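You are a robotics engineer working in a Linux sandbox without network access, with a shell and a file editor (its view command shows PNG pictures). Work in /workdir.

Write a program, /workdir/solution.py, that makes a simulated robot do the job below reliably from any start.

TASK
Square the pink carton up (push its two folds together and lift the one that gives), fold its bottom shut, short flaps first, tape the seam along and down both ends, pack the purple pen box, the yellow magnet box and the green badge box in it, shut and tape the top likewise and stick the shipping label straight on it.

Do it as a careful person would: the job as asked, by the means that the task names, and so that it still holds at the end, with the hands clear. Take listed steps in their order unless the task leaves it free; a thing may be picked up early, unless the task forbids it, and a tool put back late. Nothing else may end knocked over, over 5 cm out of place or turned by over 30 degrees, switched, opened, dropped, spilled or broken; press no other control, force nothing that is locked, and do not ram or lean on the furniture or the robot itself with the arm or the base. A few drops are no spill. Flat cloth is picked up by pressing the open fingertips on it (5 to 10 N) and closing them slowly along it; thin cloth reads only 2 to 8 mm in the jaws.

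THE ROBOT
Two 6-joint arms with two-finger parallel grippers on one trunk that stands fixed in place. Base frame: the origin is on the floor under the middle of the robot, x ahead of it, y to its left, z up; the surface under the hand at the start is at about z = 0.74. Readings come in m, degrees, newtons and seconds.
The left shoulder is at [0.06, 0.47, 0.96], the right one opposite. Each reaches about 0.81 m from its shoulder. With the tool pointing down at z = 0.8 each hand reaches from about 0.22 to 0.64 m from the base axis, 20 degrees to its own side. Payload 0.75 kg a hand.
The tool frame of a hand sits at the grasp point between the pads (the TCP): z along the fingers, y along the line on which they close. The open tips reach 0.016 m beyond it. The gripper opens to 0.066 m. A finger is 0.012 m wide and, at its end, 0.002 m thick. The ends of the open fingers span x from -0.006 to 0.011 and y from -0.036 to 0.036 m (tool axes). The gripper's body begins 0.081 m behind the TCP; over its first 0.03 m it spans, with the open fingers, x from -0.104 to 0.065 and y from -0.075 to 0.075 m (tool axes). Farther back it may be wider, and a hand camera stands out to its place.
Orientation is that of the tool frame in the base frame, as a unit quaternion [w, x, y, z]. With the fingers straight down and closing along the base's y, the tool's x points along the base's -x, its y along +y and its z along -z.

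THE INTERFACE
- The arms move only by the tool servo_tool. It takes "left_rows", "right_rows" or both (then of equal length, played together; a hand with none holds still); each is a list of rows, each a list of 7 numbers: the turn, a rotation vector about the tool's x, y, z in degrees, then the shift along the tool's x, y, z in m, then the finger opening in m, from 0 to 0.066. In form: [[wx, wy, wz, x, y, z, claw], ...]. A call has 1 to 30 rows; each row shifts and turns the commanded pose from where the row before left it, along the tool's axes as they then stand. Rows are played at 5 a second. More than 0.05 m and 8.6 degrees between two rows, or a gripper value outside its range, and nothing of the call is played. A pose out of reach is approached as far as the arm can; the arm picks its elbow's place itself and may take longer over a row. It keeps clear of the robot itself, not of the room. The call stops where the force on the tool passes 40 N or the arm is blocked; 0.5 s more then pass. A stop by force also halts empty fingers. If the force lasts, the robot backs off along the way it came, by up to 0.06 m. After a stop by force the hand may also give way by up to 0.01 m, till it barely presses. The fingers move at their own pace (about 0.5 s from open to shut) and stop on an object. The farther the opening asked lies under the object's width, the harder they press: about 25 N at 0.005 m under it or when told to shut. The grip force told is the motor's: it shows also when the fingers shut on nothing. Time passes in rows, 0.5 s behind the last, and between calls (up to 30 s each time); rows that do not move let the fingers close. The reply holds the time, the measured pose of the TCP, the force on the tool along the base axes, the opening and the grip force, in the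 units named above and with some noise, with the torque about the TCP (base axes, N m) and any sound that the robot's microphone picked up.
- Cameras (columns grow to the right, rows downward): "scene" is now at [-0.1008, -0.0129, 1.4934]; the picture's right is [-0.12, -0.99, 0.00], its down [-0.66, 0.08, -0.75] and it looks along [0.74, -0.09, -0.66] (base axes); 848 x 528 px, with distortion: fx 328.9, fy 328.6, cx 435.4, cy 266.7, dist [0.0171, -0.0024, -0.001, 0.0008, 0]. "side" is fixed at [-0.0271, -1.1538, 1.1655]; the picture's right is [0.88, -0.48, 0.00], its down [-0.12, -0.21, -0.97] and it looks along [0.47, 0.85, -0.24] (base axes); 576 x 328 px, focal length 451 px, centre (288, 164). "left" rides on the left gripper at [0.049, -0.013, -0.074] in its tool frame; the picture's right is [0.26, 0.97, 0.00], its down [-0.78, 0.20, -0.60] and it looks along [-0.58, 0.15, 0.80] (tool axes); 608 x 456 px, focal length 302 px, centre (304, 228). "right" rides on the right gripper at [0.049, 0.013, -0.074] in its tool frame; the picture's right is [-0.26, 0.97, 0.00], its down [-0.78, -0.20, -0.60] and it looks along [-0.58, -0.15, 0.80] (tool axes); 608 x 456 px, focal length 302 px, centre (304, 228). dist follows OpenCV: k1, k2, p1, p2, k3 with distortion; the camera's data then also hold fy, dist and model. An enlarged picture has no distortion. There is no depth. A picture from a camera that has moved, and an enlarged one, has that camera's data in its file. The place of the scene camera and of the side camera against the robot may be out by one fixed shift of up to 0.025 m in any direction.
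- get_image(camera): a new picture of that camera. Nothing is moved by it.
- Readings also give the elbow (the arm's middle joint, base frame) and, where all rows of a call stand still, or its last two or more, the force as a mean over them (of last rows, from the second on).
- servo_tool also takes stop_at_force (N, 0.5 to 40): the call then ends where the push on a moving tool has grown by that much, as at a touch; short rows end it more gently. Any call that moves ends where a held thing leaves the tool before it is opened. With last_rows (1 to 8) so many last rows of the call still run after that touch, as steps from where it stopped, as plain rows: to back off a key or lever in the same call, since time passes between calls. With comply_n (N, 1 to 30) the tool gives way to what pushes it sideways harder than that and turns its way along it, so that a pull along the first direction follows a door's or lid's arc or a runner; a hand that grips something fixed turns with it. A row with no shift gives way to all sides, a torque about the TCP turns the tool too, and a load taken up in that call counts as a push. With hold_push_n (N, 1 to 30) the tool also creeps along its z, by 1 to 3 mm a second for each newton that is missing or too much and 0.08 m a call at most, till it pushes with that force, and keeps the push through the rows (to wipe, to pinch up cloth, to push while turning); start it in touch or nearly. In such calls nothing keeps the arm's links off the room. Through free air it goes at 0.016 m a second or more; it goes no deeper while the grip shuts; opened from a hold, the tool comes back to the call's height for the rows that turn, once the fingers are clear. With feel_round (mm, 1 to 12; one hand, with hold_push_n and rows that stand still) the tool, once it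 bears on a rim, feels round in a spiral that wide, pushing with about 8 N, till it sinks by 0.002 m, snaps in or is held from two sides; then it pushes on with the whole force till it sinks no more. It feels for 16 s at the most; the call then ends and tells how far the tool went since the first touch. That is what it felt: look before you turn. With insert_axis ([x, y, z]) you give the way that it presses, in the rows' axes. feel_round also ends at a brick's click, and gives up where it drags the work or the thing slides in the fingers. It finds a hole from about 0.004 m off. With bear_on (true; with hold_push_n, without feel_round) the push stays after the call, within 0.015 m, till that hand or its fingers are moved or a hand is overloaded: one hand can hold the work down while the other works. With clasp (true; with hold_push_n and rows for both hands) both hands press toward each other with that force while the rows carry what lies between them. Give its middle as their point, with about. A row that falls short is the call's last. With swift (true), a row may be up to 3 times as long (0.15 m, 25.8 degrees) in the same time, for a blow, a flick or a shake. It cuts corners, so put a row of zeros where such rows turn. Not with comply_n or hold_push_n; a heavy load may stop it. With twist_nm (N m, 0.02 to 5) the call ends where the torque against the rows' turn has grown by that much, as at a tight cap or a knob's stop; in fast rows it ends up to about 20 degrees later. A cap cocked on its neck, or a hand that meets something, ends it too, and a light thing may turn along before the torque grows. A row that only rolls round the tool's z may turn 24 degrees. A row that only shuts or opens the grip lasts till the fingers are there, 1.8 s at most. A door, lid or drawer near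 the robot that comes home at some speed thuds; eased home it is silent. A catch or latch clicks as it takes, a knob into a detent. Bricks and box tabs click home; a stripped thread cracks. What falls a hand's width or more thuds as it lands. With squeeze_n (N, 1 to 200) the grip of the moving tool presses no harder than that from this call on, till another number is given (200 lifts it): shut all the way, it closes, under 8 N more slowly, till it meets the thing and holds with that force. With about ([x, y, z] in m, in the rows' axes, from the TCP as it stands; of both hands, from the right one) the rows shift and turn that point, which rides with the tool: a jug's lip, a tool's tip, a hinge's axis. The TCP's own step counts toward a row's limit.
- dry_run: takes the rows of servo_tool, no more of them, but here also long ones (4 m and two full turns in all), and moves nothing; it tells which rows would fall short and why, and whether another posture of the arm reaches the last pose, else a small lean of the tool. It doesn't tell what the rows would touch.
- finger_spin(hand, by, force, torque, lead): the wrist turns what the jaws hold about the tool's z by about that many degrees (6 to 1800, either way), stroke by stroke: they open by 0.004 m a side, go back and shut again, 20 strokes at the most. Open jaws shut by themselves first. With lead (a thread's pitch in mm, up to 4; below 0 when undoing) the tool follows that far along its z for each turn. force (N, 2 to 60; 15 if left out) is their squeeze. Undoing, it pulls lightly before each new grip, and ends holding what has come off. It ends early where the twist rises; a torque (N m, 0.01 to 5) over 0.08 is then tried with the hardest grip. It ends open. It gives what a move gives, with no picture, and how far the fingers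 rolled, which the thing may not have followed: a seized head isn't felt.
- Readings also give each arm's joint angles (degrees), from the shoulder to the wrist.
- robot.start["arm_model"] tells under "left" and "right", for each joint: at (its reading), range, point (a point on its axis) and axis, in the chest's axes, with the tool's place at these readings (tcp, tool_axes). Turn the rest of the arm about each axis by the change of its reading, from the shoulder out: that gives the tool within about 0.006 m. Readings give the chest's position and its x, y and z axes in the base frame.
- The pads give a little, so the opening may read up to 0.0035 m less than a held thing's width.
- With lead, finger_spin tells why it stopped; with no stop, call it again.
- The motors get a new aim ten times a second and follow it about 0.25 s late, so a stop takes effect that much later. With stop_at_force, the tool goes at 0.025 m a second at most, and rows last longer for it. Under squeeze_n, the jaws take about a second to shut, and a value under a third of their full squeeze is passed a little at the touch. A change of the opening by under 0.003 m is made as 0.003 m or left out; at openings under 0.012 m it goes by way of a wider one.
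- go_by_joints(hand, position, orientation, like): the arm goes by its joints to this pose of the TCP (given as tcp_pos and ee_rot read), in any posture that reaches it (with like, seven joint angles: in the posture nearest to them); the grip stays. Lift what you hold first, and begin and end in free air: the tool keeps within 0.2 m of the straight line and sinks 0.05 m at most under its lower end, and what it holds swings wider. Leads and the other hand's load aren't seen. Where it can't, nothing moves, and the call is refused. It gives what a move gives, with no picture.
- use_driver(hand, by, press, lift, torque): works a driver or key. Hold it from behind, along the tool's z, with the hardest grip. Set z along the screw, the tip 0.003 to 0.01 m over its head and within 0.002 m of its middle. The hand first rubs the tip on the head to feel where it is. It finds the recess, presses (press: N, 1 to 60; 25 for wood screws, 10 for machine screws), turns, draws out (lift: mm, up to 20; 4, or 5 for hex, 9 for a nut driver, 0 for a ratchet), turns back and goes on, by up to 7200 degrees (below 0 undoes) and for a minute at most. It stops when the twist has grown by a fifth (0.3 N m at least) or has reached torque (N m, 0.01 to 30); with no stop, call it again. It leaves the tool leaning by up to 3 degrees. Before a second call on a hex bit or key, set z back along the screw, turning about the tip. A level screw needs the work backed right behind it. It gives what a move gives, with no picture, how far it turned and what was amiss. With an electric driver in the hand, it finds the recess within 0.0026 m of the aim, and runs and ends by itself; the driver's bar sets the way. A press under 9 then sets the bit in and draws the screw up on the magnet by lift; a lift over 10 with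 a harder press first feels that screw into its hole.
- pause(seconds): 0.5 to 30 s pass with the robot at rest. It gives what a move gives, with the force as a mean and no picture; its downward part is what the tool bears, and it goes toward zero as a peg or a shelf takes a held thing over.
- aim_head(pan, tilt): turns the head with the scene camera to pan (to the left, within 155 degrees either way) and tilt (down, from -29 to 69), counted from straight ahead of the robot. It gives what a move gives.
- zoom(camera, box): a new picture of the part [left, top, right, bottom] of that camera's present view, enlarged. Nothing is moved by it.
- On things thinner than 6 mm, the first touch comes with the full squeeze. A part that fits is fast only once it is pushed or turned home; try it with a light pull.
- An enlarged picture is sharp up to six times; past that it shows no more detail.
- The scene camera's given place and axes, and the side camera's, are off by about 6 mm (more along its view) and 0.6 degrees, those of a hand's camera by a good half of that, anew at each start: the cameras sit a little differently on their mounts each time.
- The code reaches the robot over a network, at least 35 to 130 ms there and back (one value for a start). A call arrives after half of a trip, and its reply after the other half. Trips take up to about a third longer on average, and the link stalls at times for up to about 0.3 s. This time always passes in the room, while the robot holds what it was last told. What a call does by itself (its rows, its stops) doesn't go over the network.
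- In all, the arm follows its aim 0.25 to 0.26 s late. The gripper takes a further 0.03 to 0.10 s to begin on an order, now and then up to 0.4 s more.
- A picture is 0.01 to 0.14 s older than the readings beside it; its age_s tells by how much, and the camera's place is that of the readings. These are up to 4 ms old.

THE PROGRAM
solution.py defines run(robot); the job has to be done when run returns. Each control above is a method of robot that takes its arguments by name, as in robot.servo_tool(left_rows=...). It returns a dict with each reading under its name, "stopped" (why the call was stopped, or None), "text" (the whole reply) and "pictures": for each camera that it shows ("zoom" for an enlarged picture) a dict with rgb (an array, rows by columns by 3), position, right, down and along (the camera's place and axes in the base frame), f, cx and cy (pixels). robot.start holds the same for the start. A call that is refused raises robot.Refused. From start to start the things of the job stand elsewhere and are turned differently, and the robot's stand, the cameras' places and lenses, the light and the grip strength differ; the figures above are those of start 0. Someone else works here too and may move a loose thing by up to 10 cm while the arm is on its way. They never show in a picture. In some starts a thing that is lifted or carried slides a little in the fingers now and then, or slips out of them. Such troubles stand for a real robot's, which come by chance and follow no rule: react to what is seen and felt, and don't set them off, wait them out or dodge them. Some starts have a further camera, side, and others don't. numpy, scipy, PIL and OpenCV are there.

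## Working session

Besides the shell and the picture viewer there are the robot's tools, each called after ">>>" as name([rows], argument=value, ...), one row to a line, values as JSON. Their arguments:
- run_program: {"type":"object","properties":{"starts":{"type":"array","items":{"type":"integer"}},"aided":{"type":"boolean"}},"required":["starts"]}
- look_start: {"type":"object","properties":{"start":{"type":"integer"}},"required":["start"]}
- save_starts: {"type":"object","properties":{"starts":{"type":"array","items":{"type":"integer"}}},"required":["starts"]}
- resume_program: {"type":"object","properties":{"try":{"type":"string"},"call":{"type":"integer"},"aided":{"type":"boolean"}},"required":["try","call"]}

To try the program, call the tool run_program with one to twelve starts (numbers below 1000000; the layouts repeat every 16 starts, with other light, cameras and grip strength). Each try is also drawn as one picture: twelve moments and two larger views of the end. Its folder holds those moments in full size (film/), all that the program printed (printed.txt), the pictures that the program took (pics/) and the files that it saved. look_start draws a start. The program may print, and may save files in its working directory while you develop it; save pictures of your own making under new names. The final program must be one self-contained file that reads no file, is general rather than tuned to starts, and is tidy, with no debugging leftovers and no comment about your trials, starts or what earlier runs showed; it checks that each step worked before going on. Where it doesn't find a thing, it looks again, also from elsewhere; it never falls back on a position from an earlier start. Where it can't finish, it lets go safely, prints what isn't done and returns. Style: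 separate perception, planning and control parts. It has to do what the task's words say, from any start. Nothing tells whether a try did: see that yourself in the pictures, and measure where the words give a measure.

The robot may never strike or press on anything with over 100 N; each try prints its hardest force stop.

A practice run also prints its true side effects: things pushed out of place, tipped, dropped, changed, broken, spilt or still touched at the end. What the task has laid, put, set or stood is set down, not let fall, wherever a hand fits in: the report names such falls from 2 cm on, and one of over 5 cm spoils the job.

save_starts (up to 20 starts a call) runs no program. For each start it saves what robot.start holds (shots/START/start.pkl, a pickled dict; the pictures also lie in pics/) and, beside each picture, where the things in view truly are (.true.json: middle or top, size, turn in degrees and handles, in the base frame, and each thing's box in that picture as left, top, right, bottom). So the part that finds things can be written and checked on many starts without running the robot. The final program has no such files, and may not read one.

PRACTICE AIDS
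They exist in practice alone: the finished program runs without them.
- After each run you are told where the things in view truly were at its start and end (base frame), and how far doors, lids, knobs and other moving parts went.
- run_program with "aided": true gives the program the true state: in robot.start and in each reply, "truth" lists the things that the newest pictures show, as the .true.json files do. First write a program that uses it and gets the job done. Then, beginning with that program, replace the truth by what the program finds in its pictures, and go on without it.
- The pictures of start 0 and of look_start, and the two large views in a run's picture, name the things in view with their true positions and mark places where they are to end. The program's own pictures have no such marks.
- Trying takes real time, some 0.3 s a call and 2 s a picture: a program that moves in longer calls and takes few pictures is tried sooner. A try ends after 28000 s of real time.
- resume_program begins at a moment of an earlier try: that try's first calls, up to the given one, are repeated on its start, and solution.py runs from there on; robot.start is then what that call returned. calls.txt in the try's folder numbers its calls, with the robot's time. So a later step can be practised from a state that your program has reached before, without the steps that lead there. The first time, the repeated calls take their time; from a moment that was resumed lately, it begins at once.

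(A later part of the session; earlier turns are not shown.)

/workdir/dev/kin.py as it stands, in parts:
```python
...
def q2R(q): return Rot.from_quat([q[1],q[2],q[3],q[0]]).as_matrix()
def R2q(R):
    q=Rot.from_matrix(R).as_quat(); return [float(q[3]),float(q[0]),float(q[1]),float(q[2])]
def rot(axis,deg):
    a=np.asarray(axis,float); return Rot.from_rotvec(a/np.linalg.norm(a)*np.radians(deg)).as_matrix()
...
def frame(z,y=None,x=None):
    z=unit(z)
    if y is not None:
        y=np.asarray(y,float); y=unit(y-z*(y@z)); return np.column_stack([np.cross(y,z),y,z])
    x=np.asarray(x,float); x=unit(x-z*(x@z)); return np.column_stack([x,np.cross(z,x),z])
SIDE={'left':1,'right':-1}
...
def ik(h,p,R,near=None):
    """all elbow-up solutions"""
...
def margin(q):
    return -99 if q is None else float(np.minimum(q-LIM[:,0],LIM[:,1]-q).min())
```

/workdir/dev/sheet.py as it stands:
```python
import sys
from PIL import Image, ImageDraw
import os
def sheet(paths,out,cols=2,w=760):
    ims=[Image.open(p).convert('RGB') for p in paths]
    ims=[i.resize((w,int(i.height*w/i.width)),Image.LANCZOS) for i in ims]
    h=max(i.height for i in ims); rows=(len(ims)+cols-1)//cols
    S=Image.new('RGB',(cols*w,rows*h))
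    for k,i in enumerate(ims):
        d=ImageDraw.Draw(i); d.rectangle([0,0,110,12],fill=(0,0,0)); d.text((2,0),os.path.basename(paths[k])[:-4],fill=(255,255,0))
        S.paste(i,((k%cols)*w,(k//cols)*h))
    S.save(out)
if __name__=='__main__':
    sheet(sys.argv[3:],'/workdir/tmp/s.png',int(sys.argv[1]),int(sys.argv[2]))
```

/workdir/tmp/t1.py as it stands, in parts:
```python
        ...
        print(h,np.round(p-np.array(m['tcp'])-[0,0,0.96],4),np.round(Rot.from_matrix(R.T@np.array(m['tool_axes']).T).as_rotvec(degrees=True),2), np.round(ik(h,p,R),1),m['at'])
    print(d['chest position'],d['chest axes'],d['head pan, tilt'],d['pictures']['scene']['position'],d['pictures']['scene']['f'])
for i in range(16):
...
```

View /workdir/tmp/s.png

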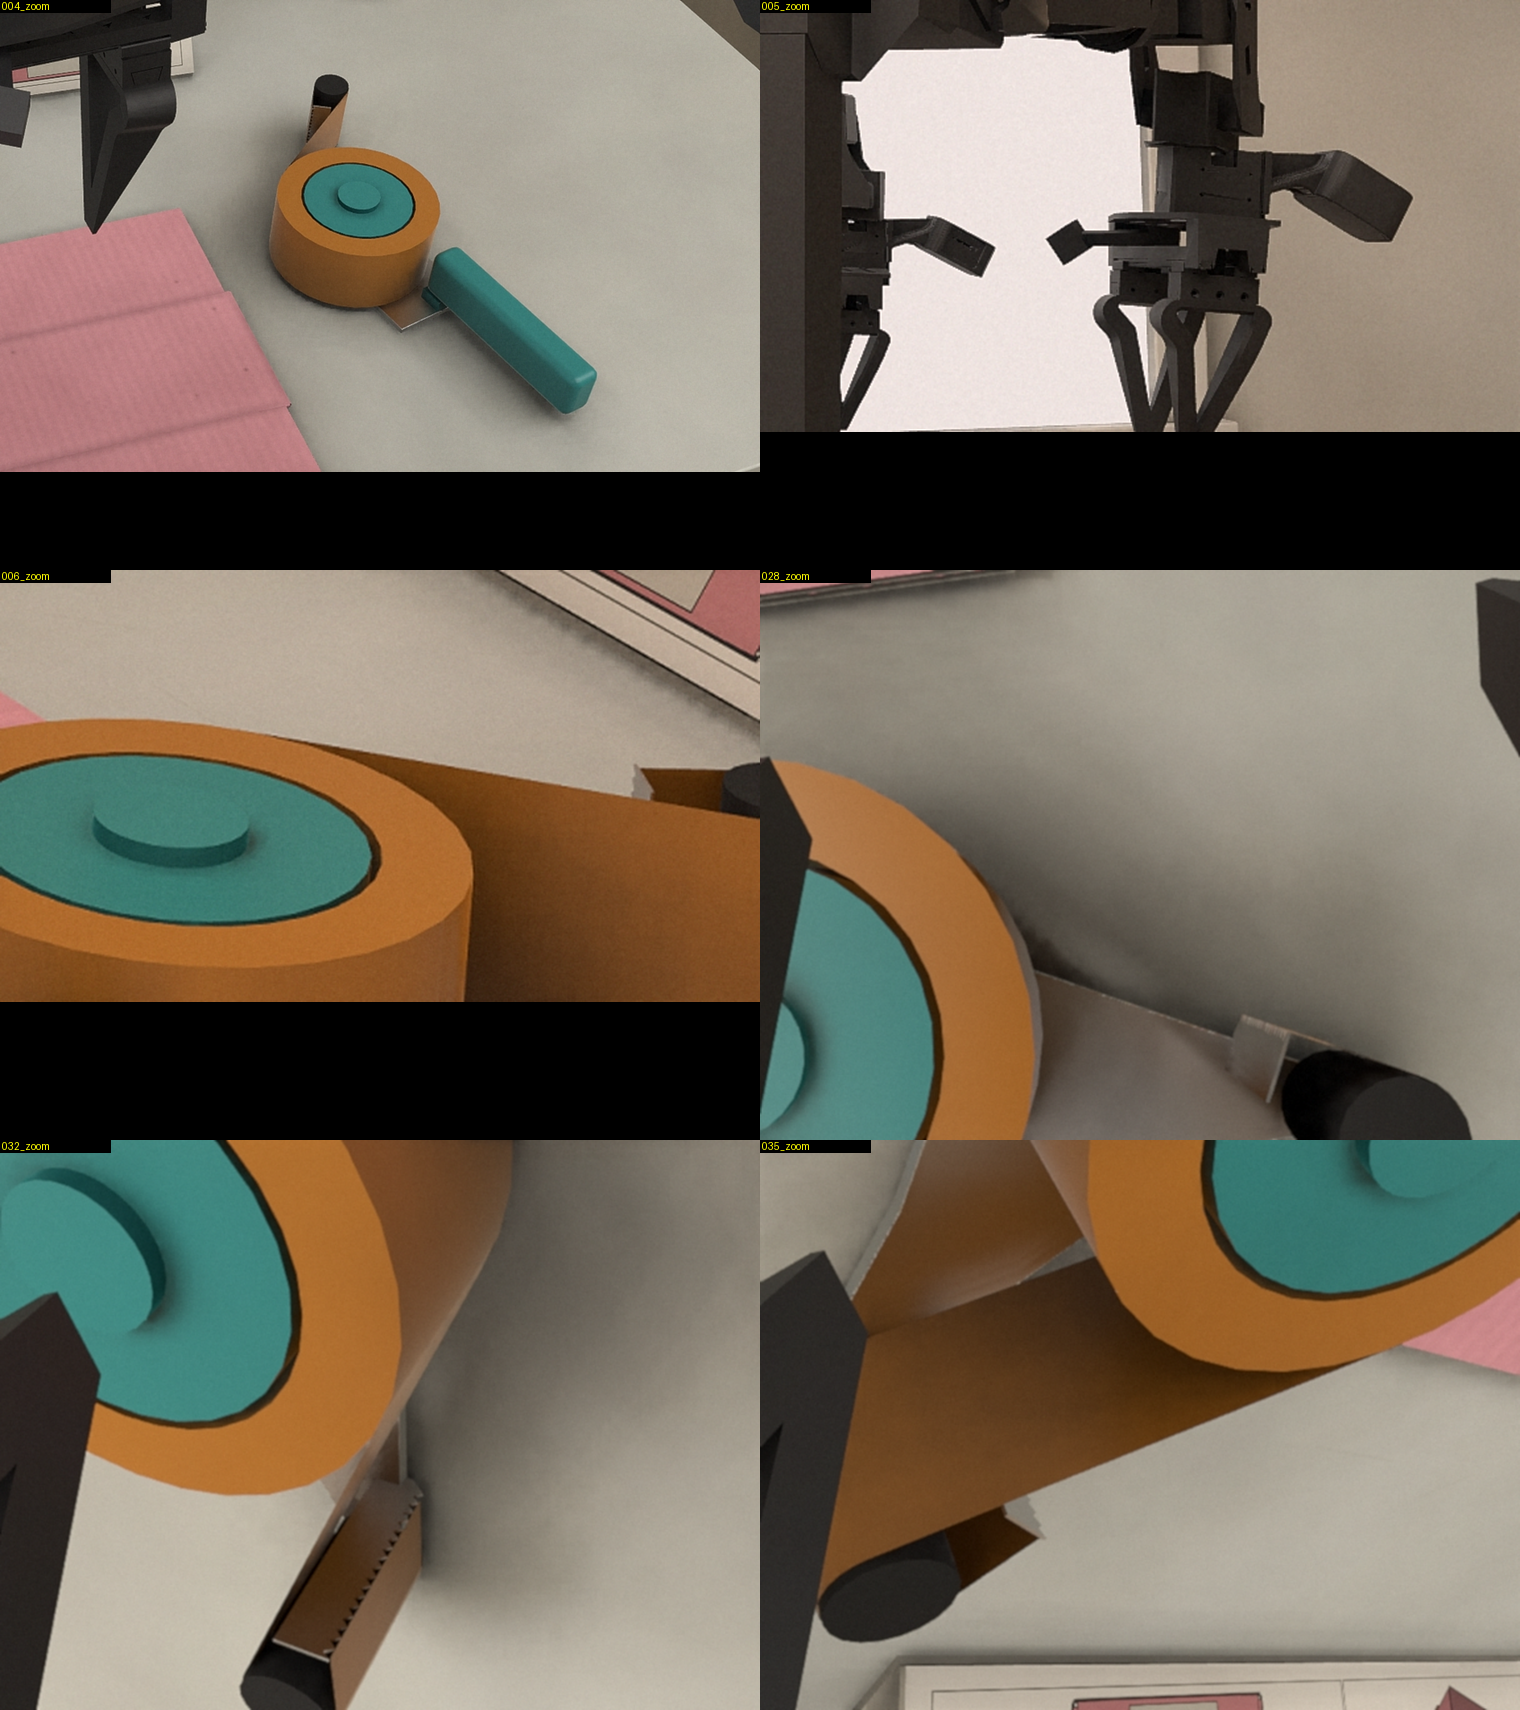

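```bash
cd /workdir; cat > dev/cam.py <<'EOF'
import json, numpy as np, cv2
from PIL import Image
def load(path):
    p=json.load(open(path[:-4]+'.json'))
    for k in ('position','right','down','along'): p[k]=np.array(p[k])
    p['rgb']=np.array(Image.open(path).convert('RGB')); return p
def ray(p,u,v):
    x,y=(u-p['cx'])/p['f'],(v-p['cy'])/p.get('fy',p['f'])
    if 'dist' in p:
        x,y=cv2.undistortPoints(np.array([[[x,y]]],float),np.eye(3),np.array(p['dist'],float))[0,0]
    return p['right']*x+p['down']*y+p['along']
def onz(p,u,v,z):
    d=ray(p,u,v); return p['position']+d*(z-p['position'][2])/d[2]
def proj(p,P):
    d=np.atleast_2d(P)-p['position']; c=np.stack([d@p['right'],d@p['down'],d@p['along']],1)
    K=np.array([[p['f'],0,p['cx']],[0,p.get('fy',p['f']),p['cy']],[0,0,1]])
    return cv2.projectPoints(c,np.zeros(3),np.zeros(3),K,np.array(p.get('dist',[0]*5),float))[0][:,0]
def ortho(p,z,x0,x1,y0,y1,res=0.0005):
    xs=np.arange(x1,x0,-res); ys=np.arange(y1,y0,-res)
    XX,YY=np.meshgrid(xs,ys,indexing='ij'); P=np.stack([XX,YY,np.full_like(XX,z)],-1).reshape(-1,3)
    uv=proj(p,P).reshape(len(xs),len(ys),2).astype(np.float32)
    im=cv2.remap(p['rgb'],uv[...,0],uv[...,1],cv2.INTER_LINEAR)
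    return im
def grid(im,x0,x1,y0,y1,res,step=0.02):
    im=im.copy()
    for x in np.arange(np.ceil(x0/step)*step,x1,step):
        r=int((x1-x)/res); o=im.copy(); cv2.line(o,(0,r),(im.shape[1],r),(0,0,255),1); im=cv2.addWeighted(im,.7,o,.3,0); cv2.putText(im,'%.2f'%x,(0,r),0,0.35,(255,0,0))
    for y in np.arange(np.ceil(y0/step)*step,y1,step):
        c=int((y1-y)/res); o=im.copy(); cv2.line(o,(c,0),(c,im.shape[0]),(0,0,255),1); im=cv2.addWeighted(im,.7,o,.3,0); cv2.putText(im,'%.2f'%y,(c-15,10),0,0.35,(255,0,0))
    return im
EOF
cat > tmp/t2.py <<'EOF'
import sys; sys.path.insert(0,'/workdir/dev')
from cam import *
p=load('runs/003_start0/pics/004_zoom.png')
b=(0.32,0.68,-0.62,-0.40,0.0004)
a=grid(ortho(p,0.794,*b),*b)
p=load('runs/003_start0/pics/027_right.png')
c=grid(ortho(p,0.794,*b),*b)
p=load('runs/002_start0/pics/012_right.png')
d=grid(ortho(p,0.794,*b),*b)
Image.fromarray(np.hstack([a,c,d])).save('tmp/s.png')
EOF
python3 tmp/t2.py
```

```text
(no output)
```

View /workdir/tmp/s.png

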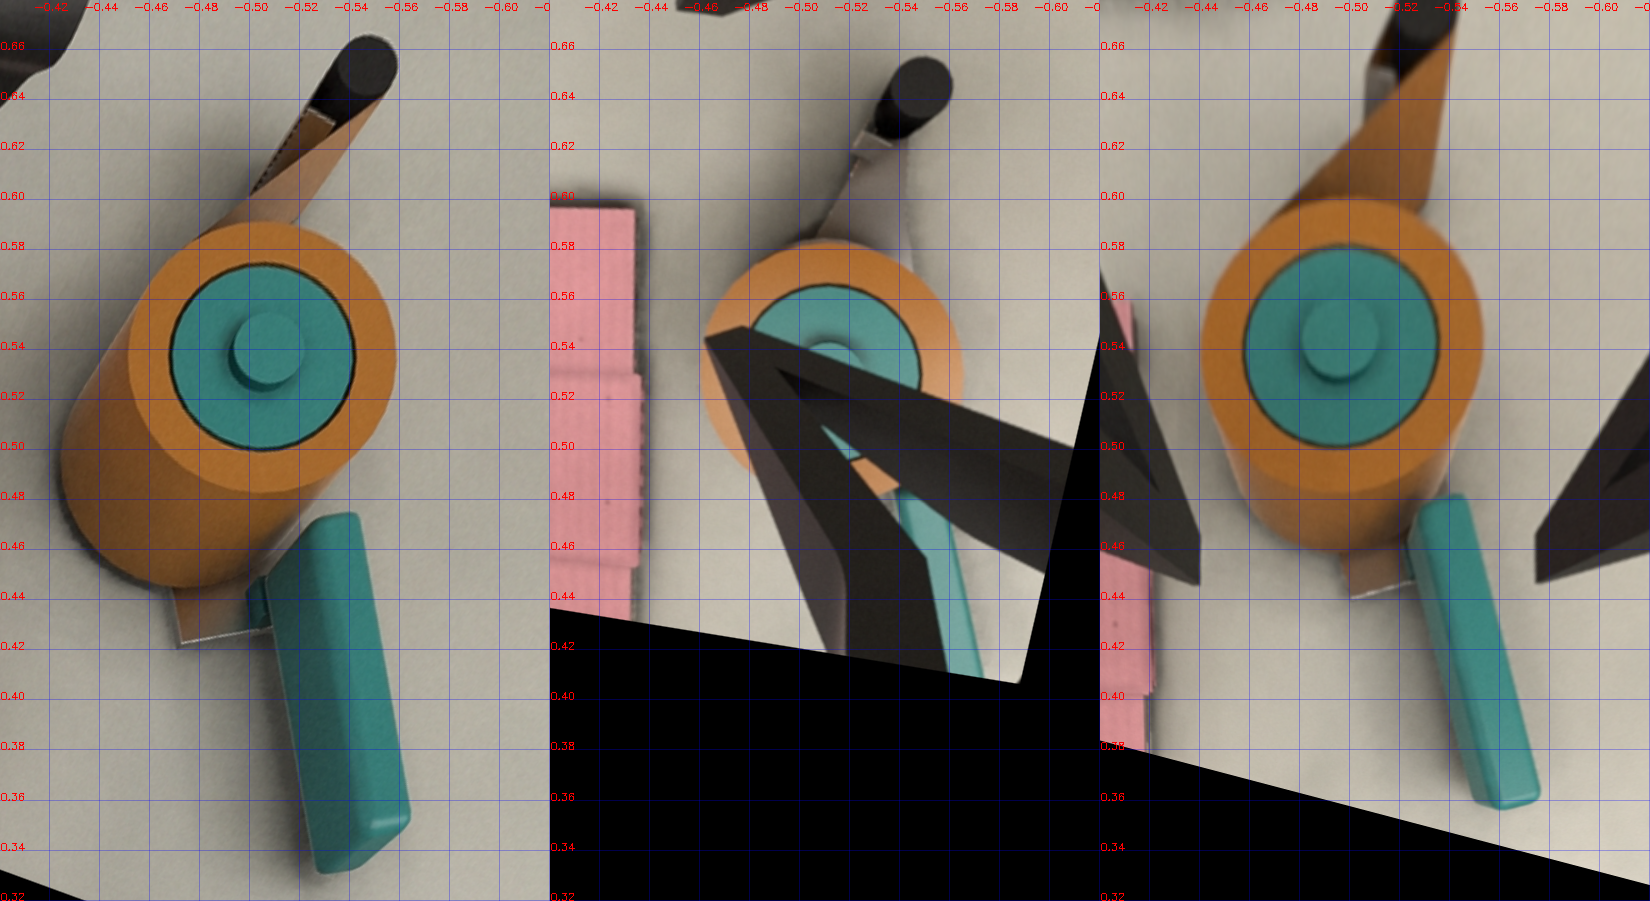

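```bash
cd /workdir
cat > solution.py <<'EOF'
import sys,os; sys.path.insert(0,'/workdir/dev')
from kin import *
import time
def show(r,h,tag=''):
    R=q2R(r[h+'_ee_rot'])
    print(tag,'t',r['t'],r[h+'_tcp_pos'],'z',np.round(R[:,2],3),'F',r.get(h+'_mean force',r[h+'_force']),r[h+'_joint angles'],r['stopped'])
def extra(r):
    print('   >>',[l for l in r['text'].split('\n') if not l.startswith(('left_','right_','chest','head','t:'))])
def run(robot):
    D=frame([0,0,-1],y=[0,1,0])
    r=robot.go_by_joints(hand='left',position=[0.25,0.4,1.05],orientation=R2q(D))
    r=robot.go_by_joints(hand='right',position=[0.47,-0.3,0.80],orientation=R2q(D)); show(r,'right','gbj'); extra(r)
    r=robot.dry_run(right_rows=[[0,0,0,0,0,0.0,0.0]]); print(r)
    r=robot.dry_run(right_rows=[[0,0,0,-0.5,0,0.0,0.0]]); print(r)
    r=robot.servo_tool(right_rows=[[0,0,0,0,0,0,0.0]]); show(r,'right','shut'); extra(r)
    for i in range(9):
        r=robot.servo_tool(right_rows=[[0,0,0,0,0,0.008,0.0]]+[[0]*7]*2); show(r,'right','down8 %d'%i)
    for i in range(5):
        r=robot.servo_tool(right_rows=[[0,0,0,0,0,-0.008,0.0]]+[[0]*7]*2); show(r,'right','up8 %d'%i)
    r=robot.servo_tool(right_rows=[[0,0,0,0,0,-0.016,0.0]]*2+[[0]*7]*2); show(r,'right','up')
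    r=robot.servo_tool(right_rows=[[0,0,0,0,0,0.004,0.0]]*20,stop_at_force=4); show(r,'right','touch'); extra(r)
    r=robot.servo_tool(right_rows=[[0]*7]*3); show(r,'right','zero')
    r=robot.servo_tool(right_rows=[[0]*7]*10,hold_push_n=10); show(r,'right','push'); extra(r)
    r=robot.servo_tool(right_rows=[[0]*7]*3); show(r,'right','zero')
    r=robot.servo_tool(right_rows=[[0]*7]*10,hold_push_n=10,bear_on=True); show(r,'right','bear'); extra(r)
    r=robot.pause(seconds=1); show(r,'right','pause')
    r=robot.servo_tool(right_rows=[[0,0,0,0,0,-0.016,0.0]]*4+[[0]*7]*2); show(r,'right','up')
EOF
```

```text
(no output)
```

>>> run_program(starts=[0])

```text
start 0: the program ran to its end; ended at 37 s after 27 calls; force stops 1, the hardest at 42 N; side effects: none; picture: runs/004_start0/film.png
truly, at the start (base frame, m): pink carton middle [0.484, -0.111, 0.742], turned -94.0 degrees; purple pen box middle [0.449, 0.227, 0.755], turned 104.0 degrees; pink carton inside top [0.44, -0.108, 0.828], turned -94.0 degrees; yellow magnet box middle [0.347, 0.117, 0.756], turned 147.0 degrees; green badge box middle [0.484, 0.087, 0.758], turned -165.0 degrees; shipping label middle [0.653, 0.113, 0.815], turned -112.0 degrees; pink carton back bottom flap middle [0.379, -0.274, 0.752], turned to 0.0 degrees (shut 90.0, open 0.0); pink carton front bottom flap middle [0.39, -0.104, 0.742], turned to 0.0 degrees (shut 90.0, open 0.0); pink carton left bottom flap middle [0.397, -0.069, 0.749], turned to 0.0 degrees (shut 90.0, open 0.0); pink carton right bottom flap middle [0.38, -0.309, 0.745], turned to -0.0 degrees (shut 90.0, open 0.0); pink carton back wall middle [0.473, -0.28, 0.752], turned to 178.0 degrees (shut 90.0, open 0.0); pink carton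 left wall middle [0.486, -0.076, 0.749], turned to 2.0 degrees (shut 90.0, open 0.0); pink carton right wall middle [0.47, -0.315, 0.745], turned to 2.0 degrees (shut 90.0, open 0.0); pink carton back top flap middle [0.566, -0.286, 0.752], turned to 0.0 degrees (shut 90.0, open 0.0); pink carton left top flap middle [0.576, -0.082, 0.749], turned to 0.0 degrees (shut 90.0, open 0.0); pink carton front top flap middle [0.578, -0.117, 0.742], turned to 0.0 degrees (shut 90.0, open 0.0)
truly, at the end (base frame, m): pink carton middle [0.489, -0.109, 0.742], turned -95.0 degrees; purple pen box middle [0.449, 0.227, 0.755], turned 104.0 degrees; pink carton inside top [0.445, -0.105, 0.829], turned -95.0 degrees; yellow magnet box middle [0.347, 0.117, 0.756], turned 147.0 degrees; green badge box middle [0.484, 0.087, 0.758], turned -165.0 degrees; shipping label middle [0.653, 0.113, 0.815], turned -112.0 degrees; pink carton back wall middle [0.475, -0.278, 0.752], turned to 178.0 degrees (shut 90.0, open 0.0); pink carton right wall middle [0.472, -0.314, 0.745], turned to 2.0 degrees (shut 90.0, open 0.0); pink carton right bottom flap middle [0.382, -0.306, 0.745], turned to 0.0 degrees (shut 90.0, open 0.0); pink carton back bottom flap middle [0.382, -0.271, 0.752], turned to 0.0 degrees (shut 90.0, open 0.0); pink carton back top flap middle [0.569, -0.286, 0.752], turned to 0.0 degrees (shut 90.0, open 0.0); teal tape gun middle [0.494, -0.516, 0.769], turned 10.0 degrees; pink carton front bottom flap middle [0.396, -0.101, 0.742], turned to -0.0 degrees (shut 90.0, open 0.0); pink carton front top flap middle [0.583, -0.117, 0.742], turned to -0.0 degrees (shut 90.0, open 0.0); pink carton left wall middle [0.492, -0.074, 0.749], turned to 2.0 degrees (shut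 90.0, open 0.0); pink carton left bottom flap middle [0.403, -0.067, 0.749], turned to 0.0 degrees (shut 90.0, open 0.0)
truly, parts that move: pink carton back bottom flap turns from 90 (shut) to 0 (open) degrees: 0 at the start, 0 to 0 on the way, 0 at the end; pink carton front bottom flap turns from 90 (shut) to 0 (open) degrees: 0 at the start, 0 to 0 on the way, -0 at the end; pink carton left bottom flap turns from 90 (shut) to 0 (open) degrees: 0 at the start, 0 to 0 on the way, 0 at the end; pink carton right bottom flap turns from 90 (shut) to 0 (open) degrees: -0 at the start, -0 to -0 on the way, 0 at the end; pink carton back wall turns from 90 (shut) to 0 (open) degrees: 178 at the start, 178 to 178 on the way, 178 at the end; pink carton left wall turns from 90 (shut) to 0 (open) degrees: 2 at the start, 2 to 2 on the way, 2 at the end; pink carton right wall turns from 90 (shut) to 0 (open) degrees: 2 at the start, 2 to 2 on the way, 2 at the end; pink carton back top flap turns from 90 (shut) to 0 (open) degrees: 0 at the start, 0 to 0 on the way, 0 at the end
2 [0.4722, -0.2997, 0.7653] z [ 0.01   0.004 -1.   ] F [-10.48, -4.58, 23.83] [22.5, 35.7, 0.0, 97.0, 0.0, 46.6, 22.3] None
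up8 0 t 16.3 [0.4722, -0.2996, 0.7656] z [ 0.01   0.004 -1.   ] F [-6.54, -2.61, 15.5] [22.5, 35.7, 0.0, 97.0, 0.0, 46.7, 22.3] None
up8 1 t 17.5 [0.472, -0.2995, 0.7659] z [ 0.01   0.004 -1.   ] F [1.62, 1.28, 3.94] [22.5, 35.7, 0.0, 97.0, 0.0, 46.8, 22.3] None
up8 2 t 18.6 [0.4683, -0.301, 0.7672] z [-0.008 -0.004 -1.   ] F [1.65, 0.5, -0.82] [22.5, 35.5, 0.0, 97.0, 0.0, 48.1, 22.3] None
up8 3 t 19.8 [0.4681, -0.3012, 0.7747] z [-0.008 -0.004 -1.   ] F [1.74, 1.0, -1.79] [22.5, 34.5, 0.0, 97.0, 0.0, 49.1, 22.3] None
up8 4 t 21.0 [0.4679, -0.3012, 0.7829] z [-0.008 -0.004 -1.   ] F [2.28, 0.96, -1.69] [22.5, 33.5, 0.0, 97.0, 0.0, 50.1, 22.3] None
up t 22.3 [0.4649, -0.3025, 0.8114] z [-0.018 -0.006 -1.   ] F [-0.21, -0.16, -1.13] [22.5, 30.0, 0.0, 96.7, 0.0, 54.5, 22.3] None
touch t 26.3 [0.4739, -0.2986, 0.7662] z [ 0.014  0.006 -1.   ] F [0.2, 0.6, 1.4] [22.5, 35.8, 0.0, 96.8, 0.0, 46.7, 22.3] stopped in row 17 (right hand): the force on the tool changed by as much as was asked; the commanded pose now lies on the row's line, as far along as the tool got
   >> ["right joints allow a turn about the tool's z of: [150.0, -190.0]", 'stops so far: 1, the hardest at 42 N', "stopped in row 17 (right hand): the force on the tool changed by as much as was asked; the commanded pose now lies on the row's line, as far along as the tool got"]
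zero t 27.5 [0.4736, -0.2987, 0.7662] z [ 0.012  0.006 -1.   ] F [-0.4, -0.22, 0.81] [22.5, 35.8, 0.0, 96.7, 0.0, 46.8, 22.3] None
push t 30.1 [0.4743, -0.2985, 0.7659] z [ 0.016  0.006 -1.   ] F [-5.22, -2.04, 10.44] [22.5, 35.8, 0.0, 96.7, -0.1, 46.6, 22.3] None
   >> ["right joints allow a turn about the tool's z of: [150.0, -190.0]", 'stops so far: 1, the hardest at 42 N']
zero t 31.2 [0.4743, -0.2985, 0.7659] z [ 0.016  0.006 -1.   ] F [-4.2, -1.76, 8.38] [22.5, 35.8, 0.0, 96.7, -0.1, 46.6, 22.3] None
bear t 33.8 [0.4746, -0.2983, 0.766] z [ 0.018  0.006 -1.   ] F [-5.2, -2.11, 10.49] [22.5, 35.9, 0.0, 96.7, -0.1, 46.5, 22.3] None
   >> ["right joints allow a turn about the tool's z of: [150.0, -190.0]", 'stops so far: 1, the hardest at 42 N']
pause t 35.3 [0.4748, -0.2982, 0.766] z [ 0.018  0.006 -1.   ] F [-5.33, -2.4, 10.25] [22.5, 35.9, 0.0, 96.6, -0.1, 46.5, 22.3] None
up t 37.1 [0.4684, -0.3013, 0.8115] z [-0.008 -0.006 -1.   ] F [0.43, 0.03, -1.47] [22.5, 30.2, 0.0, 96.3, -0.1, 54.1, 22.3] None
```

```bash
cd /workdir; head -32 runs/004_start0/printed.txt | cut -c1-600
```

```text
gbj t 3.3 [0.468, -0.3001, 0.7967] z [-0.01  -0.008 -1.   ] F [0.6, 0.3, 1.2] [22.6, 31.9, 0.0, 96.5, -0.1, 52.3, 22.9] None
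   >> []
{'stopped': None, 'text': 'every row is in reach', 'every row is in reach': '', 'pictures': {}}
{'stopped': None, 'text': 'right hand would fall short: row 1 (row 1: joint 2 at its end (1 is at the shoulder); short by 0.331 m and 0.0 degrees; no clear posture reaches the last pose from here)', 'right hand would fall short': 'row 1 (row 1: joint 2 at its end (1 is at the shoulder); short by 0.331 m and 0.0 degrees; no clear posture reaches the last pose from here)', 'pictures': {}}
shut t 4.6 [0.4674, -0.3002, 0.7954] z [-0.01  -0.004 -1.   ] F [0.42, 0.46, 0.74] [22.6, 32.0, 0.0, 96.7, 0.0, 51.9, 22.4] None
   >> ["right joints allow a turn about the tool's z of: [150.0, -190.0]"]
down8 0 t 5.8 [0.468, -0.2999, 0.7887] z [-0.006 -0.004 -1.   ] F [0.46, 0.37, 0.98] [22.6, 32.8, 0.0, 96.9, 0.0, 50.8, 22.3] None
down8 1 t 6.9 [0.4679, -0.3001, 0.78] z [-0.006 -0.004 -1.   ] F [0.35, 0.25, 0.78] [22.6, 33.8, 0.0, 97.0, 0.0, 49.6, 22.3] None
down8 2 t 8.1 [0.4674, -0.3005, 0.7719] z [-0.01  -0.004 -1.   ] F [-0.44, 0.26, 1.14] [22.6, 34.8, 0.0, 97.1, 0.0, 48.7, 22.3] None
down8 3 t 9.2 [0.4678, -0.3004, 0.7657] z [-0.008 -0.004 -1.   ] F [-1.12, -0.63, 4.98] [22.6, 35.6, 0.0, 97.1, 0.0, 47.8, 22.3] None
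down8 4 t 10.4 [0.4681, -0.3004, 0.7653] z [-0.008 -0.002 -1.   ] F [-6.73, -2.71, 19.56] [22.6, 35.7, 0.0, 97.1, 0.1, 47.7, 22.3] None
down8 5 t 11.8 [0.4694, -0.2999, 0.7652] z [-0.002 -0.    -1.   ] F [-11.53, -4.89, 31.28] [22.5, 35.7, 0.0, 97.1, 0.1, 47.3, 22.3] None
down8 6 t 12.8 [0.471, -0.3, 0.7662] z [ 0.006  0.002 -1.   ] F [-14.14, -5.0, 36.94] [22.5, 35.6, 0.0, 97.1, 0.0, 47.0, 22.3] stopped in row 3 (right hand): the force on the tool passed its limit at 42 N (the readings are from after the stop); the commanded pose is now the measured one
down8 7 t 14.0 [0.4719, -0.2997, 0.7657] z [ 0.01   0.004 -1.   ] F [-4.16, -2.45, 9.52] [22.5, 35.7, 0.0, 97.1, 0.0, 46.7, 22.3] None
down8 8 t 15.2 [0.4722, -0.2997, 0.7653] z [ 0.01   0.004 -1.   ] F [-10.48, -4.58, 23.83] [22.5, 35.7, 0.0, 97.0, 0.0, 46.6, 22.3] None
up8 0 t 16.3 [0.4722, -0.2996, 0.7656] z [ 0.01   0.004 -1.   ] F [-6.54, -2.61, 15.5] [22.5, 35.7, 0.0, 97.0, 0.0, 46.7, 22.3] None
up8 1 t 17.5 [0.472, -0.2995, 0.7659] z [ 0.01   0.004 -1.   ] F [1.62, 1.28, 3.94] [22.5, 35.7, 0.0, 97.0, 0.0, 46.8, 22.3] None
up8 2 t 18.6 [0.4683, -0.301, 0.7672] z [-0.008 -0.004 -1.   ] F [1.65, 0.5, -0.82] [22.5, 35.5, 0.0, 97.0, 0.0, 48.1, 22.3] None
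up8 3 t 19.8 [0.4681, -0.3012, 0.7747] z [-0.008 -0.004 -1.   ] F [1.74, 1.0, -1.79] [22.5, 34.5, 0.0, 97.0, 0.0, 49.1, 22.3] None
up8 4 t 21.0 [0.4679, -0.3012, 0.7829] z [-0.008 -0.004 -1.   ] F [2.28, 0.96, -1.69] [22.5, 33.5, 0.0, 97.0, 0.0, 50.1, 22.3] None
up t 22.3 [0.4649, -0.3025, 0.8114] z [-0.018 -0.006 -1.   ] F [-0.21, -0.16, -1.13] [22.5, 30.0, 0.0, 96.7, 0.0, 54.5, 22.3] None
touch t 26.3 [0.4739, -0.2986, 0.7662] z [ 0.014  0.006 -1.   ] F [0.2, 0.6, 1.4] [22.5, 35.8, 0.0, 96.8, 0.0, 46.7, 22.3] stopped in row 17 (right hand): the force on the tool changed by as much as was asked; the commanded pose now lies on the row's line, as far along as the tool got
   >> ["right joints allow a turn about the tool's z of: [150.0, -190.0]", 'stops so far: 1, the hardest at 42 N', "stopped in row 17 (right hand): the force on the tool changed by as much as was asked; the commanded pose now lies on the row's line, as far along as the tool got"]
zero t 27.5 [0.4736, -0.2987, 0.7662] z [ 0.012  0.006 -1.   ] F [-0.4, -0.22, 0.81] [22.5, 35.8, 0.0, 96.7, 0.0, 46.8, 22.3] None
push t 30.1 [0.4743, -0.2985, 0.7659] z [ 0.016  0.006 -1.   ] F [-5.22, -2.04, 10.44] [22.5, 35.8, 0.0, 96.7, -0.1, 46.6, 22.3] None
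   >> ["right joints allow a turn about the tool's z of: [150.0, -190.0]", 'stops so far: 1, the hardest at 42 N']
zero t 31.2 [0.4743, -0.2985, 0.7659] z [ 0.016  0.006 -1.   ] F [-4.2, -1.76, 8.38] [22.5, 35.8, 0.0, 96.7, -0.1, 46.6, 22.3] None
bear t 33.8 [0.4746, -0.2983, 0.766] z [ 0.018  0.006 -1.   ] F [-5.2, -2.11, 10.49] [22.5, 35.9, 0.0, 96.7, -0.1, 46.5, 22.3] None
   >> ["right joints allow a turn about the tool's z of: [150.0, -190.0]", 'stops so far: 1, the hardest at 42 N']
pause t 35.3 [0.4748, -0.2982, 0.766] z [ 0.018  0.006 -1.   ] F [-5.33, -2.4, 10.25] [22.5, 35.9, 0.0, 96.6, -0.1, 46.5, 22.3] None
up t 37.1 [0.4684, -0.3013, 0.8115] z [-0.008 -0.006 -1.   ] F [0.43, 0.03, -1.47] [22.5, 30.2, 0.0, 96.3, -0.1, 54.1, 22.3] None
```

```bash
cd /workdir
cat > dev/bot.py <<'EOF'
from kin import *
import time, pickle, os, json
np.set_printoptions(precision=3,suppress=True,linewidth=200)
OPEN,SHUT=0.066,0.0
TABLE=0.74
def angle(Ra,Rb): return np.degrees(np.linalg.norm(Rot.from_matrix(Ra.T@Rb).as_rotvec()))
def slerp(Ra,Rb,t): return Ra@Rot.from_rotvec(Rot.from_matrix(Ra.T@Rb).as_rotvec()*t).as_matrix()
class Bot:
    def __init__(s,robot,state=None):
        s.robot=robot; s.r=robot.start; s.n=0; s.pics={}; s.log=[]
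        s.cmd={h:(s.pos(h),s.ori(h)) for h in SIDE}; s.grip={h:OPEN for h in SIDE}; s.mem={}
        if state:
            d=pickle.load(open(state,'rb')); s.cmd,s.grip,s.n,s.mem,s.r=d['cmd'],d['grip'],d['n'],d['mem'],d['r']
    def mark(s,name):
        pickle.dump(dict(cmd=s.cmd,grip=s.grip,n=s.n,mem=s.mem,r={k:v for k,v in s.r.items() if k!='pictures'}),open(name+'.pkl','wb'))
        print('MARK',name,'call',s.n,'t',s.r.get('t'))
    def call(s,name,**kw):
        r=getattr(s.robot,name)(**kw); s.n+=1
        if 'left_tcp_pos' in r: s.r=r
        if 'truth' in r: s.tr={t['name']:t for t in r['truth']}
        return r
    def pos(s,h): return np.array(s.r[h+'_tcp_pos'])
    def ori(s,h): return q2R(s.r[h+'_ee_rot'])
    def force(s,h): return np.array(s.r.get(h+'_mean force',s.r[h+'_force']))
    def gap(s,h): return s.r[h+'_finger_gap']
    def joints(s,h): return np.array(s.r[h+'_joint angles'])[[0,1,3,4,5,6]]
    def show(s,tag='',hands=SIDE):
        for h in hands:
            print(f'{tag:10s}{h[0].upper()} p',s.pos(h),'err',np.round((s.pos(h)-s.cmd[h][0])*1000).astype(int),'F',np.round(s.force(h),1),'gap %.1f'%(s.gap(h)*1000),'q',np.round(s.joints(h)).astype(int),(s.r['stopped'] or '')[:90])
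    def jump(s,h,p,R,like=None):
        q=ik(h,p,R,like)
        kw={} if q is None else dict(like=[q[0],q[1],0,q[2],q[3],q[4],q[5]])
        r=s.call('go_by_joints',hand=h,position=[float(v) for v in p],orientation=R2q(R),**kw)
        s.cmd[h]=(np.array(p,float),R)
        if r['stopped']: print('JUMP STOP',r['stopped']); s.cmd[h]=(s.pos(h),s.ori(h))
        return r
    def play(s,tracks,**opts):
        """tracks: hand -> list of (p,R,grip), one per row"""
        n=len(next(iter(tracks.values())))
        for a in range(0,n,30):
            kw={}
            for h,tr in tracks.items():
                p,R=s.cmd[h]; rows=[]
                for (p1,R1,g) in tr[a:a+30]:
                    rows.append([*map(float,Rot.from_matrix(R.T@R1).as_rotvec(degrees=True)),*map(float,R.T@(p1-p)),float(g)]); p,R=p1,R1
                kw[h+'_rows']=rows; s.cmd[h]=(np.array(p),R); s.grip[h]=g
            r=s.call('servo_tool',**kw,**opts)
            odd=[l for l in r['text'].split('\n') if not l.startswith(('left_','right_','chest','head','t:','left joints','right joints','stops so far','stopped'))]
            if odd: print('   NOTE',odd)
            if r['stopped']:
                if 'as much as was asked' not in r['stopped']: print('   STOP',r['stopped'])
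                for h in tracks: s.cmd[h]=(s.pos(h),s.cmd[h][1] if angle(s.cmd[h][1],s.ori(h))<3 and 'asked' in r['stopped'] else s.ori(h))
                return r
            if 'hold_push_n' in opts:
                for h in tracks:
                    p,R=s.cmd[h]; z=R[:,2]; s.cmd[h]=(p+z*((s.pos(h)-p)@z+opts['hold_push_n']/1700),R)
        return r
    def move(s,left=None,right=None,v=0.12,w=35,hold=0,**opts):
        """waypoints (p,R[,grip]); None keeps"""
        ways={h:(x if isinstance(x,list) else [x]) for h,x in (('left',left),('right',right)) if x is not None}
        m=max(map(len,ways.values())); cur={h:(*s.cmd[h],s.grip[h]) for h in ways}; tracks={h:[] for h in ways}
        for k in range(m):
            nxt={}
            for h,ws in ways.items():
                x=tuple(ws[min(k,len(ws)-1)])+(None,)
                nxt[h]=tuple(c if a is None else a for a,c in zip(x[:3],cur[h]))
            n=max(max(int(np.ceil(np.linalg.norm(nxt[h][0]-cur[h][0])/(v*0.2)-1e-6)),int(np.ceil(angle(nxt[h][1],cur[h][1])/(w*0.2)-1e-6)),1) for h in ways)
            for h in ways:
                for i in range(1,n+1):
                    tracks[h].append((cur[h][0]+(np.asarray(nxt[h][0])-cur[h][0])*i/n,slerp(cur[h][1],nxt[h][1],i/n),nxt[h][2]))
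            cur=nxt
        for h in ways:
            tracks[h]+=[tracks[h][-1]]*hold
            q=s.joints(h)
            for i,(p,R,g) in enumerate(tracks[h]):
                q1=ik(h,p,R,q)
                if margin(q1)<0 or np.abs(q1-q).max()>40: print('   PLAN WARN',h,i,p,q,q1); break
                q=q1
        return s.play(tracks,**opts)
    def shift(s,h,d,**kw): return s.move(**{h:(s.cmd[h][0]+np.asarray(d),None)},**kw)
    def fingers(s,h,g,**kw): return s.play({h:[(*s.cmd[h],g)]},**kw)
    def touch(s,h,d,f=3,**kw): return s.shift(h,d,v=0.02,stop_at_force=f,**kw)
    def settle(s,h,p,tol=0.002,tries=2):
        for _ in range(tries):
            e=p-s.pos(h)
            if np.linalg.norm(e)<tol: break
            s.shift(h,e)
    def image(s,cam):
        p=s.call('get_image',camera=cam)['pictures'][cam]; s.pics[cam]=p; return p
    def zoom(s,cam,P,half):
        """half: metres round P"""
        if cam not in s.pics: s.image(cam)
        p=s.pics[cam]; d=np.array(P)-p['position']; k=p['f']/(d@p['along'])
        u,v=p['cx']+k*d@p['right'], p['cy']+k*d@p['down']
        H,W=p['rgb'].shape[:2]; hh=min(half*k,H/2-1); w=hh*W/H
        u=np.clip(u,w,W-w); v=np.clip(v,hh,H-hh)
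        return s.call('zoom',camera=cam,box=[int(u-w),int(v-hh),int(u+w),int(v+hh)])['pictures']['zoom']
    def carton(s,tag=''):
        o=[]
        for n,t in sorted(s.tr.items()):
            if n=='pink carton': o.insert(0,f"C {t['centre']} yaw {t['yaw']} tilt {t['tilt']}")
            elif n.startswith('pink') and 'now' in t: o.append(''.join(w[0] for w in n.split()[2:])+':%g'%t['now'])
        print(tag,'CARTON',' '.join(o))
EOF
cat > solution.py <<'EOF'
import sys; sys.path.insert(0,'/workdir/dev')
from bot import *
def run(robot):
    b=Bot(robot); b.tr={t['name']:t for t in robot.start['truth']}
    b.call('aim_head',pan=-12,tilt=48); b.image('scene'); b.image('side')
    c=np.array([0.484,-0.111,0.74]); u=rot(Z,-94)@X; a=np.cross(Z,u)   # u to the right, a away
    LF=c-u*0.122; H0=c+u*0.12; RF=H0+u*0.172
    RL=frame(u*np.sin(np.radians(35))-Z*np.cos(np.radians(35)),x=-u)
    RR=frame(-u*np.sin(np.radians(15))-Z*np.cos(np.radians(15)),x=u)
    pl=LF-u*0.02-RL[:,2]*0.016; pr=RF+u*0.02-RR[:,2]*0.016
    print(ik('left',pl,RL),ik('right',pr,RR))
    b.jump('left',pl+Z*0.08,RL); b.jump('right',pr+Z*0.08,RR); b.show('above')
    b.move((pl+Z*0.025,None),(pr+Z*0.025,None)); b.show('low')
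    b.touch('left',-Z*0.04); b.touch('right',-Z*0.04); b.show('touch')
    b.move((b.cmd['left'][0]+Z*0.002,None),(b.cmd['right'][0]+Z*0.006,None))
    b.zoom('scene',c+u*0.08,0.2); b.zoom('side',c+u*0.08+Z*0.05,0.15)
    b.shift('left',u*0.012); b.show('l in')
    for i in range(6):
        b.shift('right',-u*0.006,hold=2); b.show('push')
        if b.force('right')@u>8: break
    b.zoom('scene',c+u*0.08,0.2); b.carton()
    b.mark('pushed')
    p0=b.cmd['right'][0]
    for th in [10,20,30,45,60,75,90]:
        t=np.radians(th); d=(np.cos(t)-1)*u*0.17+Z*np.sin(t)*0.17*(1-th/90*0.15)
        b.move(right=(p0+d,None),v=0.05,hold=2); b.show('th %d'%th)
        if th in (20,45,90): b.zoom('scene',c+u*0.08+Z*0.05,0.22); b.carton()
    b.zoom('side',c+u*0.08+Z*0.05,0.2)
    b.mark('square')
    b.shift('right',u*0.08,v=0.04); b.zoom('scene',c+u*0.08+Z*0.05,0.22); b.carton()
    b.call('pause',seconds=10); b.zoom('scene',c+u*0.08+Z*0.05,0.22); b.carton()
EOF
```

```text
(no output)
```

>>> run_program(starts=[0], aided=true)

```text
start 0: the program ran to its end; ended at 45 s after 34 calls; force stops 0; side effects: none; picture: runs/005_start0/film.png
truly, at the start (base frame, m): pink carton middle [0.484, -0.111, 0.742], turned -94.0 degrees; purple pen box middle [0.449, 0.227, 0.755], turned 104.0 degrees; pink carton inside top [0.44, -0.108, 0.828], turned -94.0 degrees; yellow magnet box middle [0.347, 0.117, 0.756], turned 147.0 degrees; green badge box middle [0.484, 0.087, 0.758], turned -165.0 degrees; shipping label middle [0.653, 0.113, 0.815], turned -112.0 degrees; pink carton back bottom flap middle [0.379, -0.274, 0.752], turned to 0.0 degrees (shut 90.0, open 0.0); pink carton front bottom flap middle [0.39, -0.104, 0.742], turned to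 0.0 degrees (shut 90.0, open 0.0); pink carton left bottom flap middle [0.397, -0.069, 0.749], turned to 0.0 degrees (shut 90.0, open 0.0); pink carton right bottom flap middle [0.38, -0.309, 0.745], turned to -0.0 degrees (shut 90.0, open 0.0); pink carton back wall middle [0.473, -0.28, 0.752], turned to 178.0 degrees (shut 90.0, open 0.0); pink carton left wall middle [0.486, -0.076, 0.749], turned to 2.0 degrees (shut 90.0, open 0.0); pink carton right wall middle [0.47, -0.315, 0.745], turned to 2.0 degrees (shut 90.0, open 0.0); pink carton back top flap middle [0.566, -0.286, 0.752], turned to 0.0 degrees (shut 90.0, open 0.0); pink carton left top flap middle [0.576, -0.082, 0.749], turned to 0.0 degrees (shut 90.0, open 0.0); pink carton front top flap middle [0.578, -0.117, 0.742], turned to 0.0 degrees (shut 90.0, open 0.0)
truly, at the end (base frame, m): pink carton middle [0.484, -0.111, 0.742], turned -94.0 degrees; purple pen box middle [0.449, 0.227, 0.755], turned 104.0 degrees; pink carton inside top [0.44, -0.108, 0.828], turned -94.0 degrees; yellow magnet box middle [0.347, 0.117, 0.756], turned 147.0 degrees; green badge box middle [0.566, 0.131, 0.758], turned -166.0 degrees; shipping label middle [0.653, 0.113, 0.815], turned -112.0 degrees; pink carton left wall middle [0.486, -0.076, 0.749], turned to 2.0 degrees (shut 90.0, open 0.0); pink carton left bottom flap middle [0.397, -0.069, 0.749], turned to 0.0 degrees (shut 90.0, open 0.0); pink carton left top flap middle [0.576, -0.082, 0.749], turned to 0.0 degrees (shut 90.0, open 0.0); pink carton front bottom flap middle [0.39, -0.104, 0.742], turned to 0.0 degrees (shut 90.0, open 0.0); pink carton back wall middle [0.473, -0.28, 0.752], turned to 178.0 degrees (shut 90.0, open 0.0); pink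 carton front top flap middle [0.578, -0.117, 0.742], turned to 0.0 degrees (shut 90.0, open 0.0); pink carton right wall middle [0.47, -0.315, 0.745], turned to 2.0 degrees (shut 90.0, open 0.0); pink carton back top flap middle [0.566, -0.286, 0.752], turned to 0.0 degrees (shut 90.0, open 0.0); pink carton back bottom flap middle [0.379, -0.274, 0.752], turned to 0.0 degrees (shut 90.0, open 0.0); pink carton right bottom flap middle [0.38, -0.309, 0.745], turned to -0.0 degrees (shut 90.0, open 0.0)
truly, parts that move: pink carton back bottom flap turns from 90 (shut) to 0 (open) degrees: 0 at the start, 0 to 0 on the way, 0 at the end; pink carton front bottom flap turns from 90 (shut) to 0 (open) degrees: 0 at the start, 0 to 0 on the way, 0 at the end; pink carton left bottom flap turns from 90 (shut) to 0 (open) degrees: 0 at the start, 0 to 0 on the way, 0 at the end; pink carton right bottom flap turns from 90 (shut) to 0 (open) degrees: -0 at the start, -0 to -0 on the way, -0 at the end; pink carton back wall turns from 90 (shut) to 0 (open) degrees: 178 at the start, 178 to 178 on the way, 178 at the end; pink carton left wall turns from 90 (shut) to 0 (open) degrees: 2 at the start, 2 to 2 on the way, 2 at the end; pink carton right wall turns from 90 (shut) to 0 (open) degrees: 2 at the start, 2 to 2 on the way, 2 at the end; pink carton back top flap turns from 90 (shut) to 0 (open) degrees: 0 at the start, 0 to 0 on the way, 0 at the end
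push      R p [ 0.46  -0.397  0.78 ] err [-4 -4 -3] F [-0.4 -0.4 -1.2] gap 65.9 q [  3  29 108  22  44 -99] 
push      L p [0.488 0.032 0.77 ] err [0 1 3] F [-2.3  2.   0.9] gap 65.9 q [ 37  56  62  39  50 -80] 
push      R p [ 0.46  -0.391  0.781] err [-4 -4 -3] F [-0.4 -0.3 -0.8] gap 65.9 q [  4  29 108  22  44 -98] 
 CARTON C [0.484, -0.111, 0.742] yaw -94.0 tilt 0 bbf:0 btf:0 bw:178 fbf:0 lbf:0 ltf:0 lw:2 rbf:-0 rw:2
MARK pushed call 19 t 18.6
th 10     L p [0.488 0.032 0.77 ] err [0 1 4] F [-2.5  1.9  0.6] gap 65.9 q [ 37  56  62  39  50 -80] 
th 10     R p [ 0.46  -0.389  0.805] err [-4 -4 -7] F [-0.1 -0.4 -1.5] gap 65.9 q [  4  26 107  20  48 -96] 
th 20     L p [0.488 0.032 0.77 ] err [0 1 4] F [-2.4  1.7  0.9] gap 65.9 q [ 37  56  62  39  50 -80] 
th 20     R p [ 0.463 -0.382  0.832] err [-3 -6 -8] F [-0.1 -0.5 -1.7] gap 65.9 q [  5  23 106  19  52 -93] 
 CARTON C [0.484, -0.111, 0.742] yaw -94.0 tilt 0 bbf:0 btf:0 bw:178 fbf:0 lbf:0 ltf:0 lw:2 rbf:-0 rw:2
th 30     L p [0.488 0.032 0.77 ] err [0 1 3] F [-2.2  1.5  0.6] gap 65.9 q [ 37  56  62  39  50 -80] 
th 30     R p [ 0.463 -0.368  0.856] err [-4 -4 -8] F [ 0.  -0.4 -1.7] gap 65.9 q [  7  21 104  18  55 -89] 
th 45     L p [0.488 0.032 0.77 ] err [0 1 3] F [-1.4  1.2  0.7] gap 65.9 q [ 37  56  62  39  50 -80] 
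th 45     R p [ 0.466 -0.342  0.886] err [-2 -5 -8] F [ 0.5 -0.1 -1.6] gap 65.9 q [ 11  19 100  17  60 -84] 
 CARTON C [0.484, -0.111, 0.742] yaw -94.0 tilt 0 bbf:0 btf:0 bw:178 fbf:0 ftf:0 lbf:0 ltf:0 lw:2 rbf:-0 rw:2
th 60     L p [0.488 0.032 0.77 ] err [0 1 3] F [-1.7  1.6  0.5] gap 65.9 q [ 37  56  62  39  50 -80] 
th 60     R p [ 0.468 -0.307  0.909] err [-2 -5 -7] F [-0.5 -0.3 -1.4] gap 65.9 q [ 15  18  96  16  63 -78] 
th 75     L p [0.488 0.032 0.77 ] err [0 1 3] F [-1.8  1.3  0.7] gap 65.9 q [ 37  56  62  39  50 -80] 
th 75     R p [ 0.472 -0.266  0.927] err [-1 -5  0] F [-2.4 -1.3 -0.4] gap 65.9 q [ 20  19  91  15  65 -72] 
th 90     L p [0.488 0.032 0.769] err [0 1 3] F [-1.8  1.3  0.7] gap 65.9 q [ 37  56  62  39  50 -80] 
th 90     R p [ 0.476 -0.223  0.927] err [-1 -5 -1] F [-3.  -1.7 -0.4] gap 65.9 q [ 26  23  85  14  66 -66] 
 CARTON C [0.484, -0.111, 0.742] yaw -94.0 tilt 0 bbf:0 btf:0 bw:178 fbf:0 ftf:0 lbf:0 ltf:0 lw:2 rw:2
MARK square call 30 t 31.6
 CARTON C [0.484, -0.111, 0.742] yaw -94.0 tilt 0 bbf:0 btf:0 bw:178 fbf:0 ftf:0 lbf:0 ltf:0 lw:2 rbf:-0 rw:2
 CARTON C [0.484, -0.111, 0.742] yaw -94.0 tilt 0 bbf:0 btf:0 bw:178 fbf:0 ftf:0 lbf:0 ltf:0 lw:2 rbf:-0 rw:2
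```

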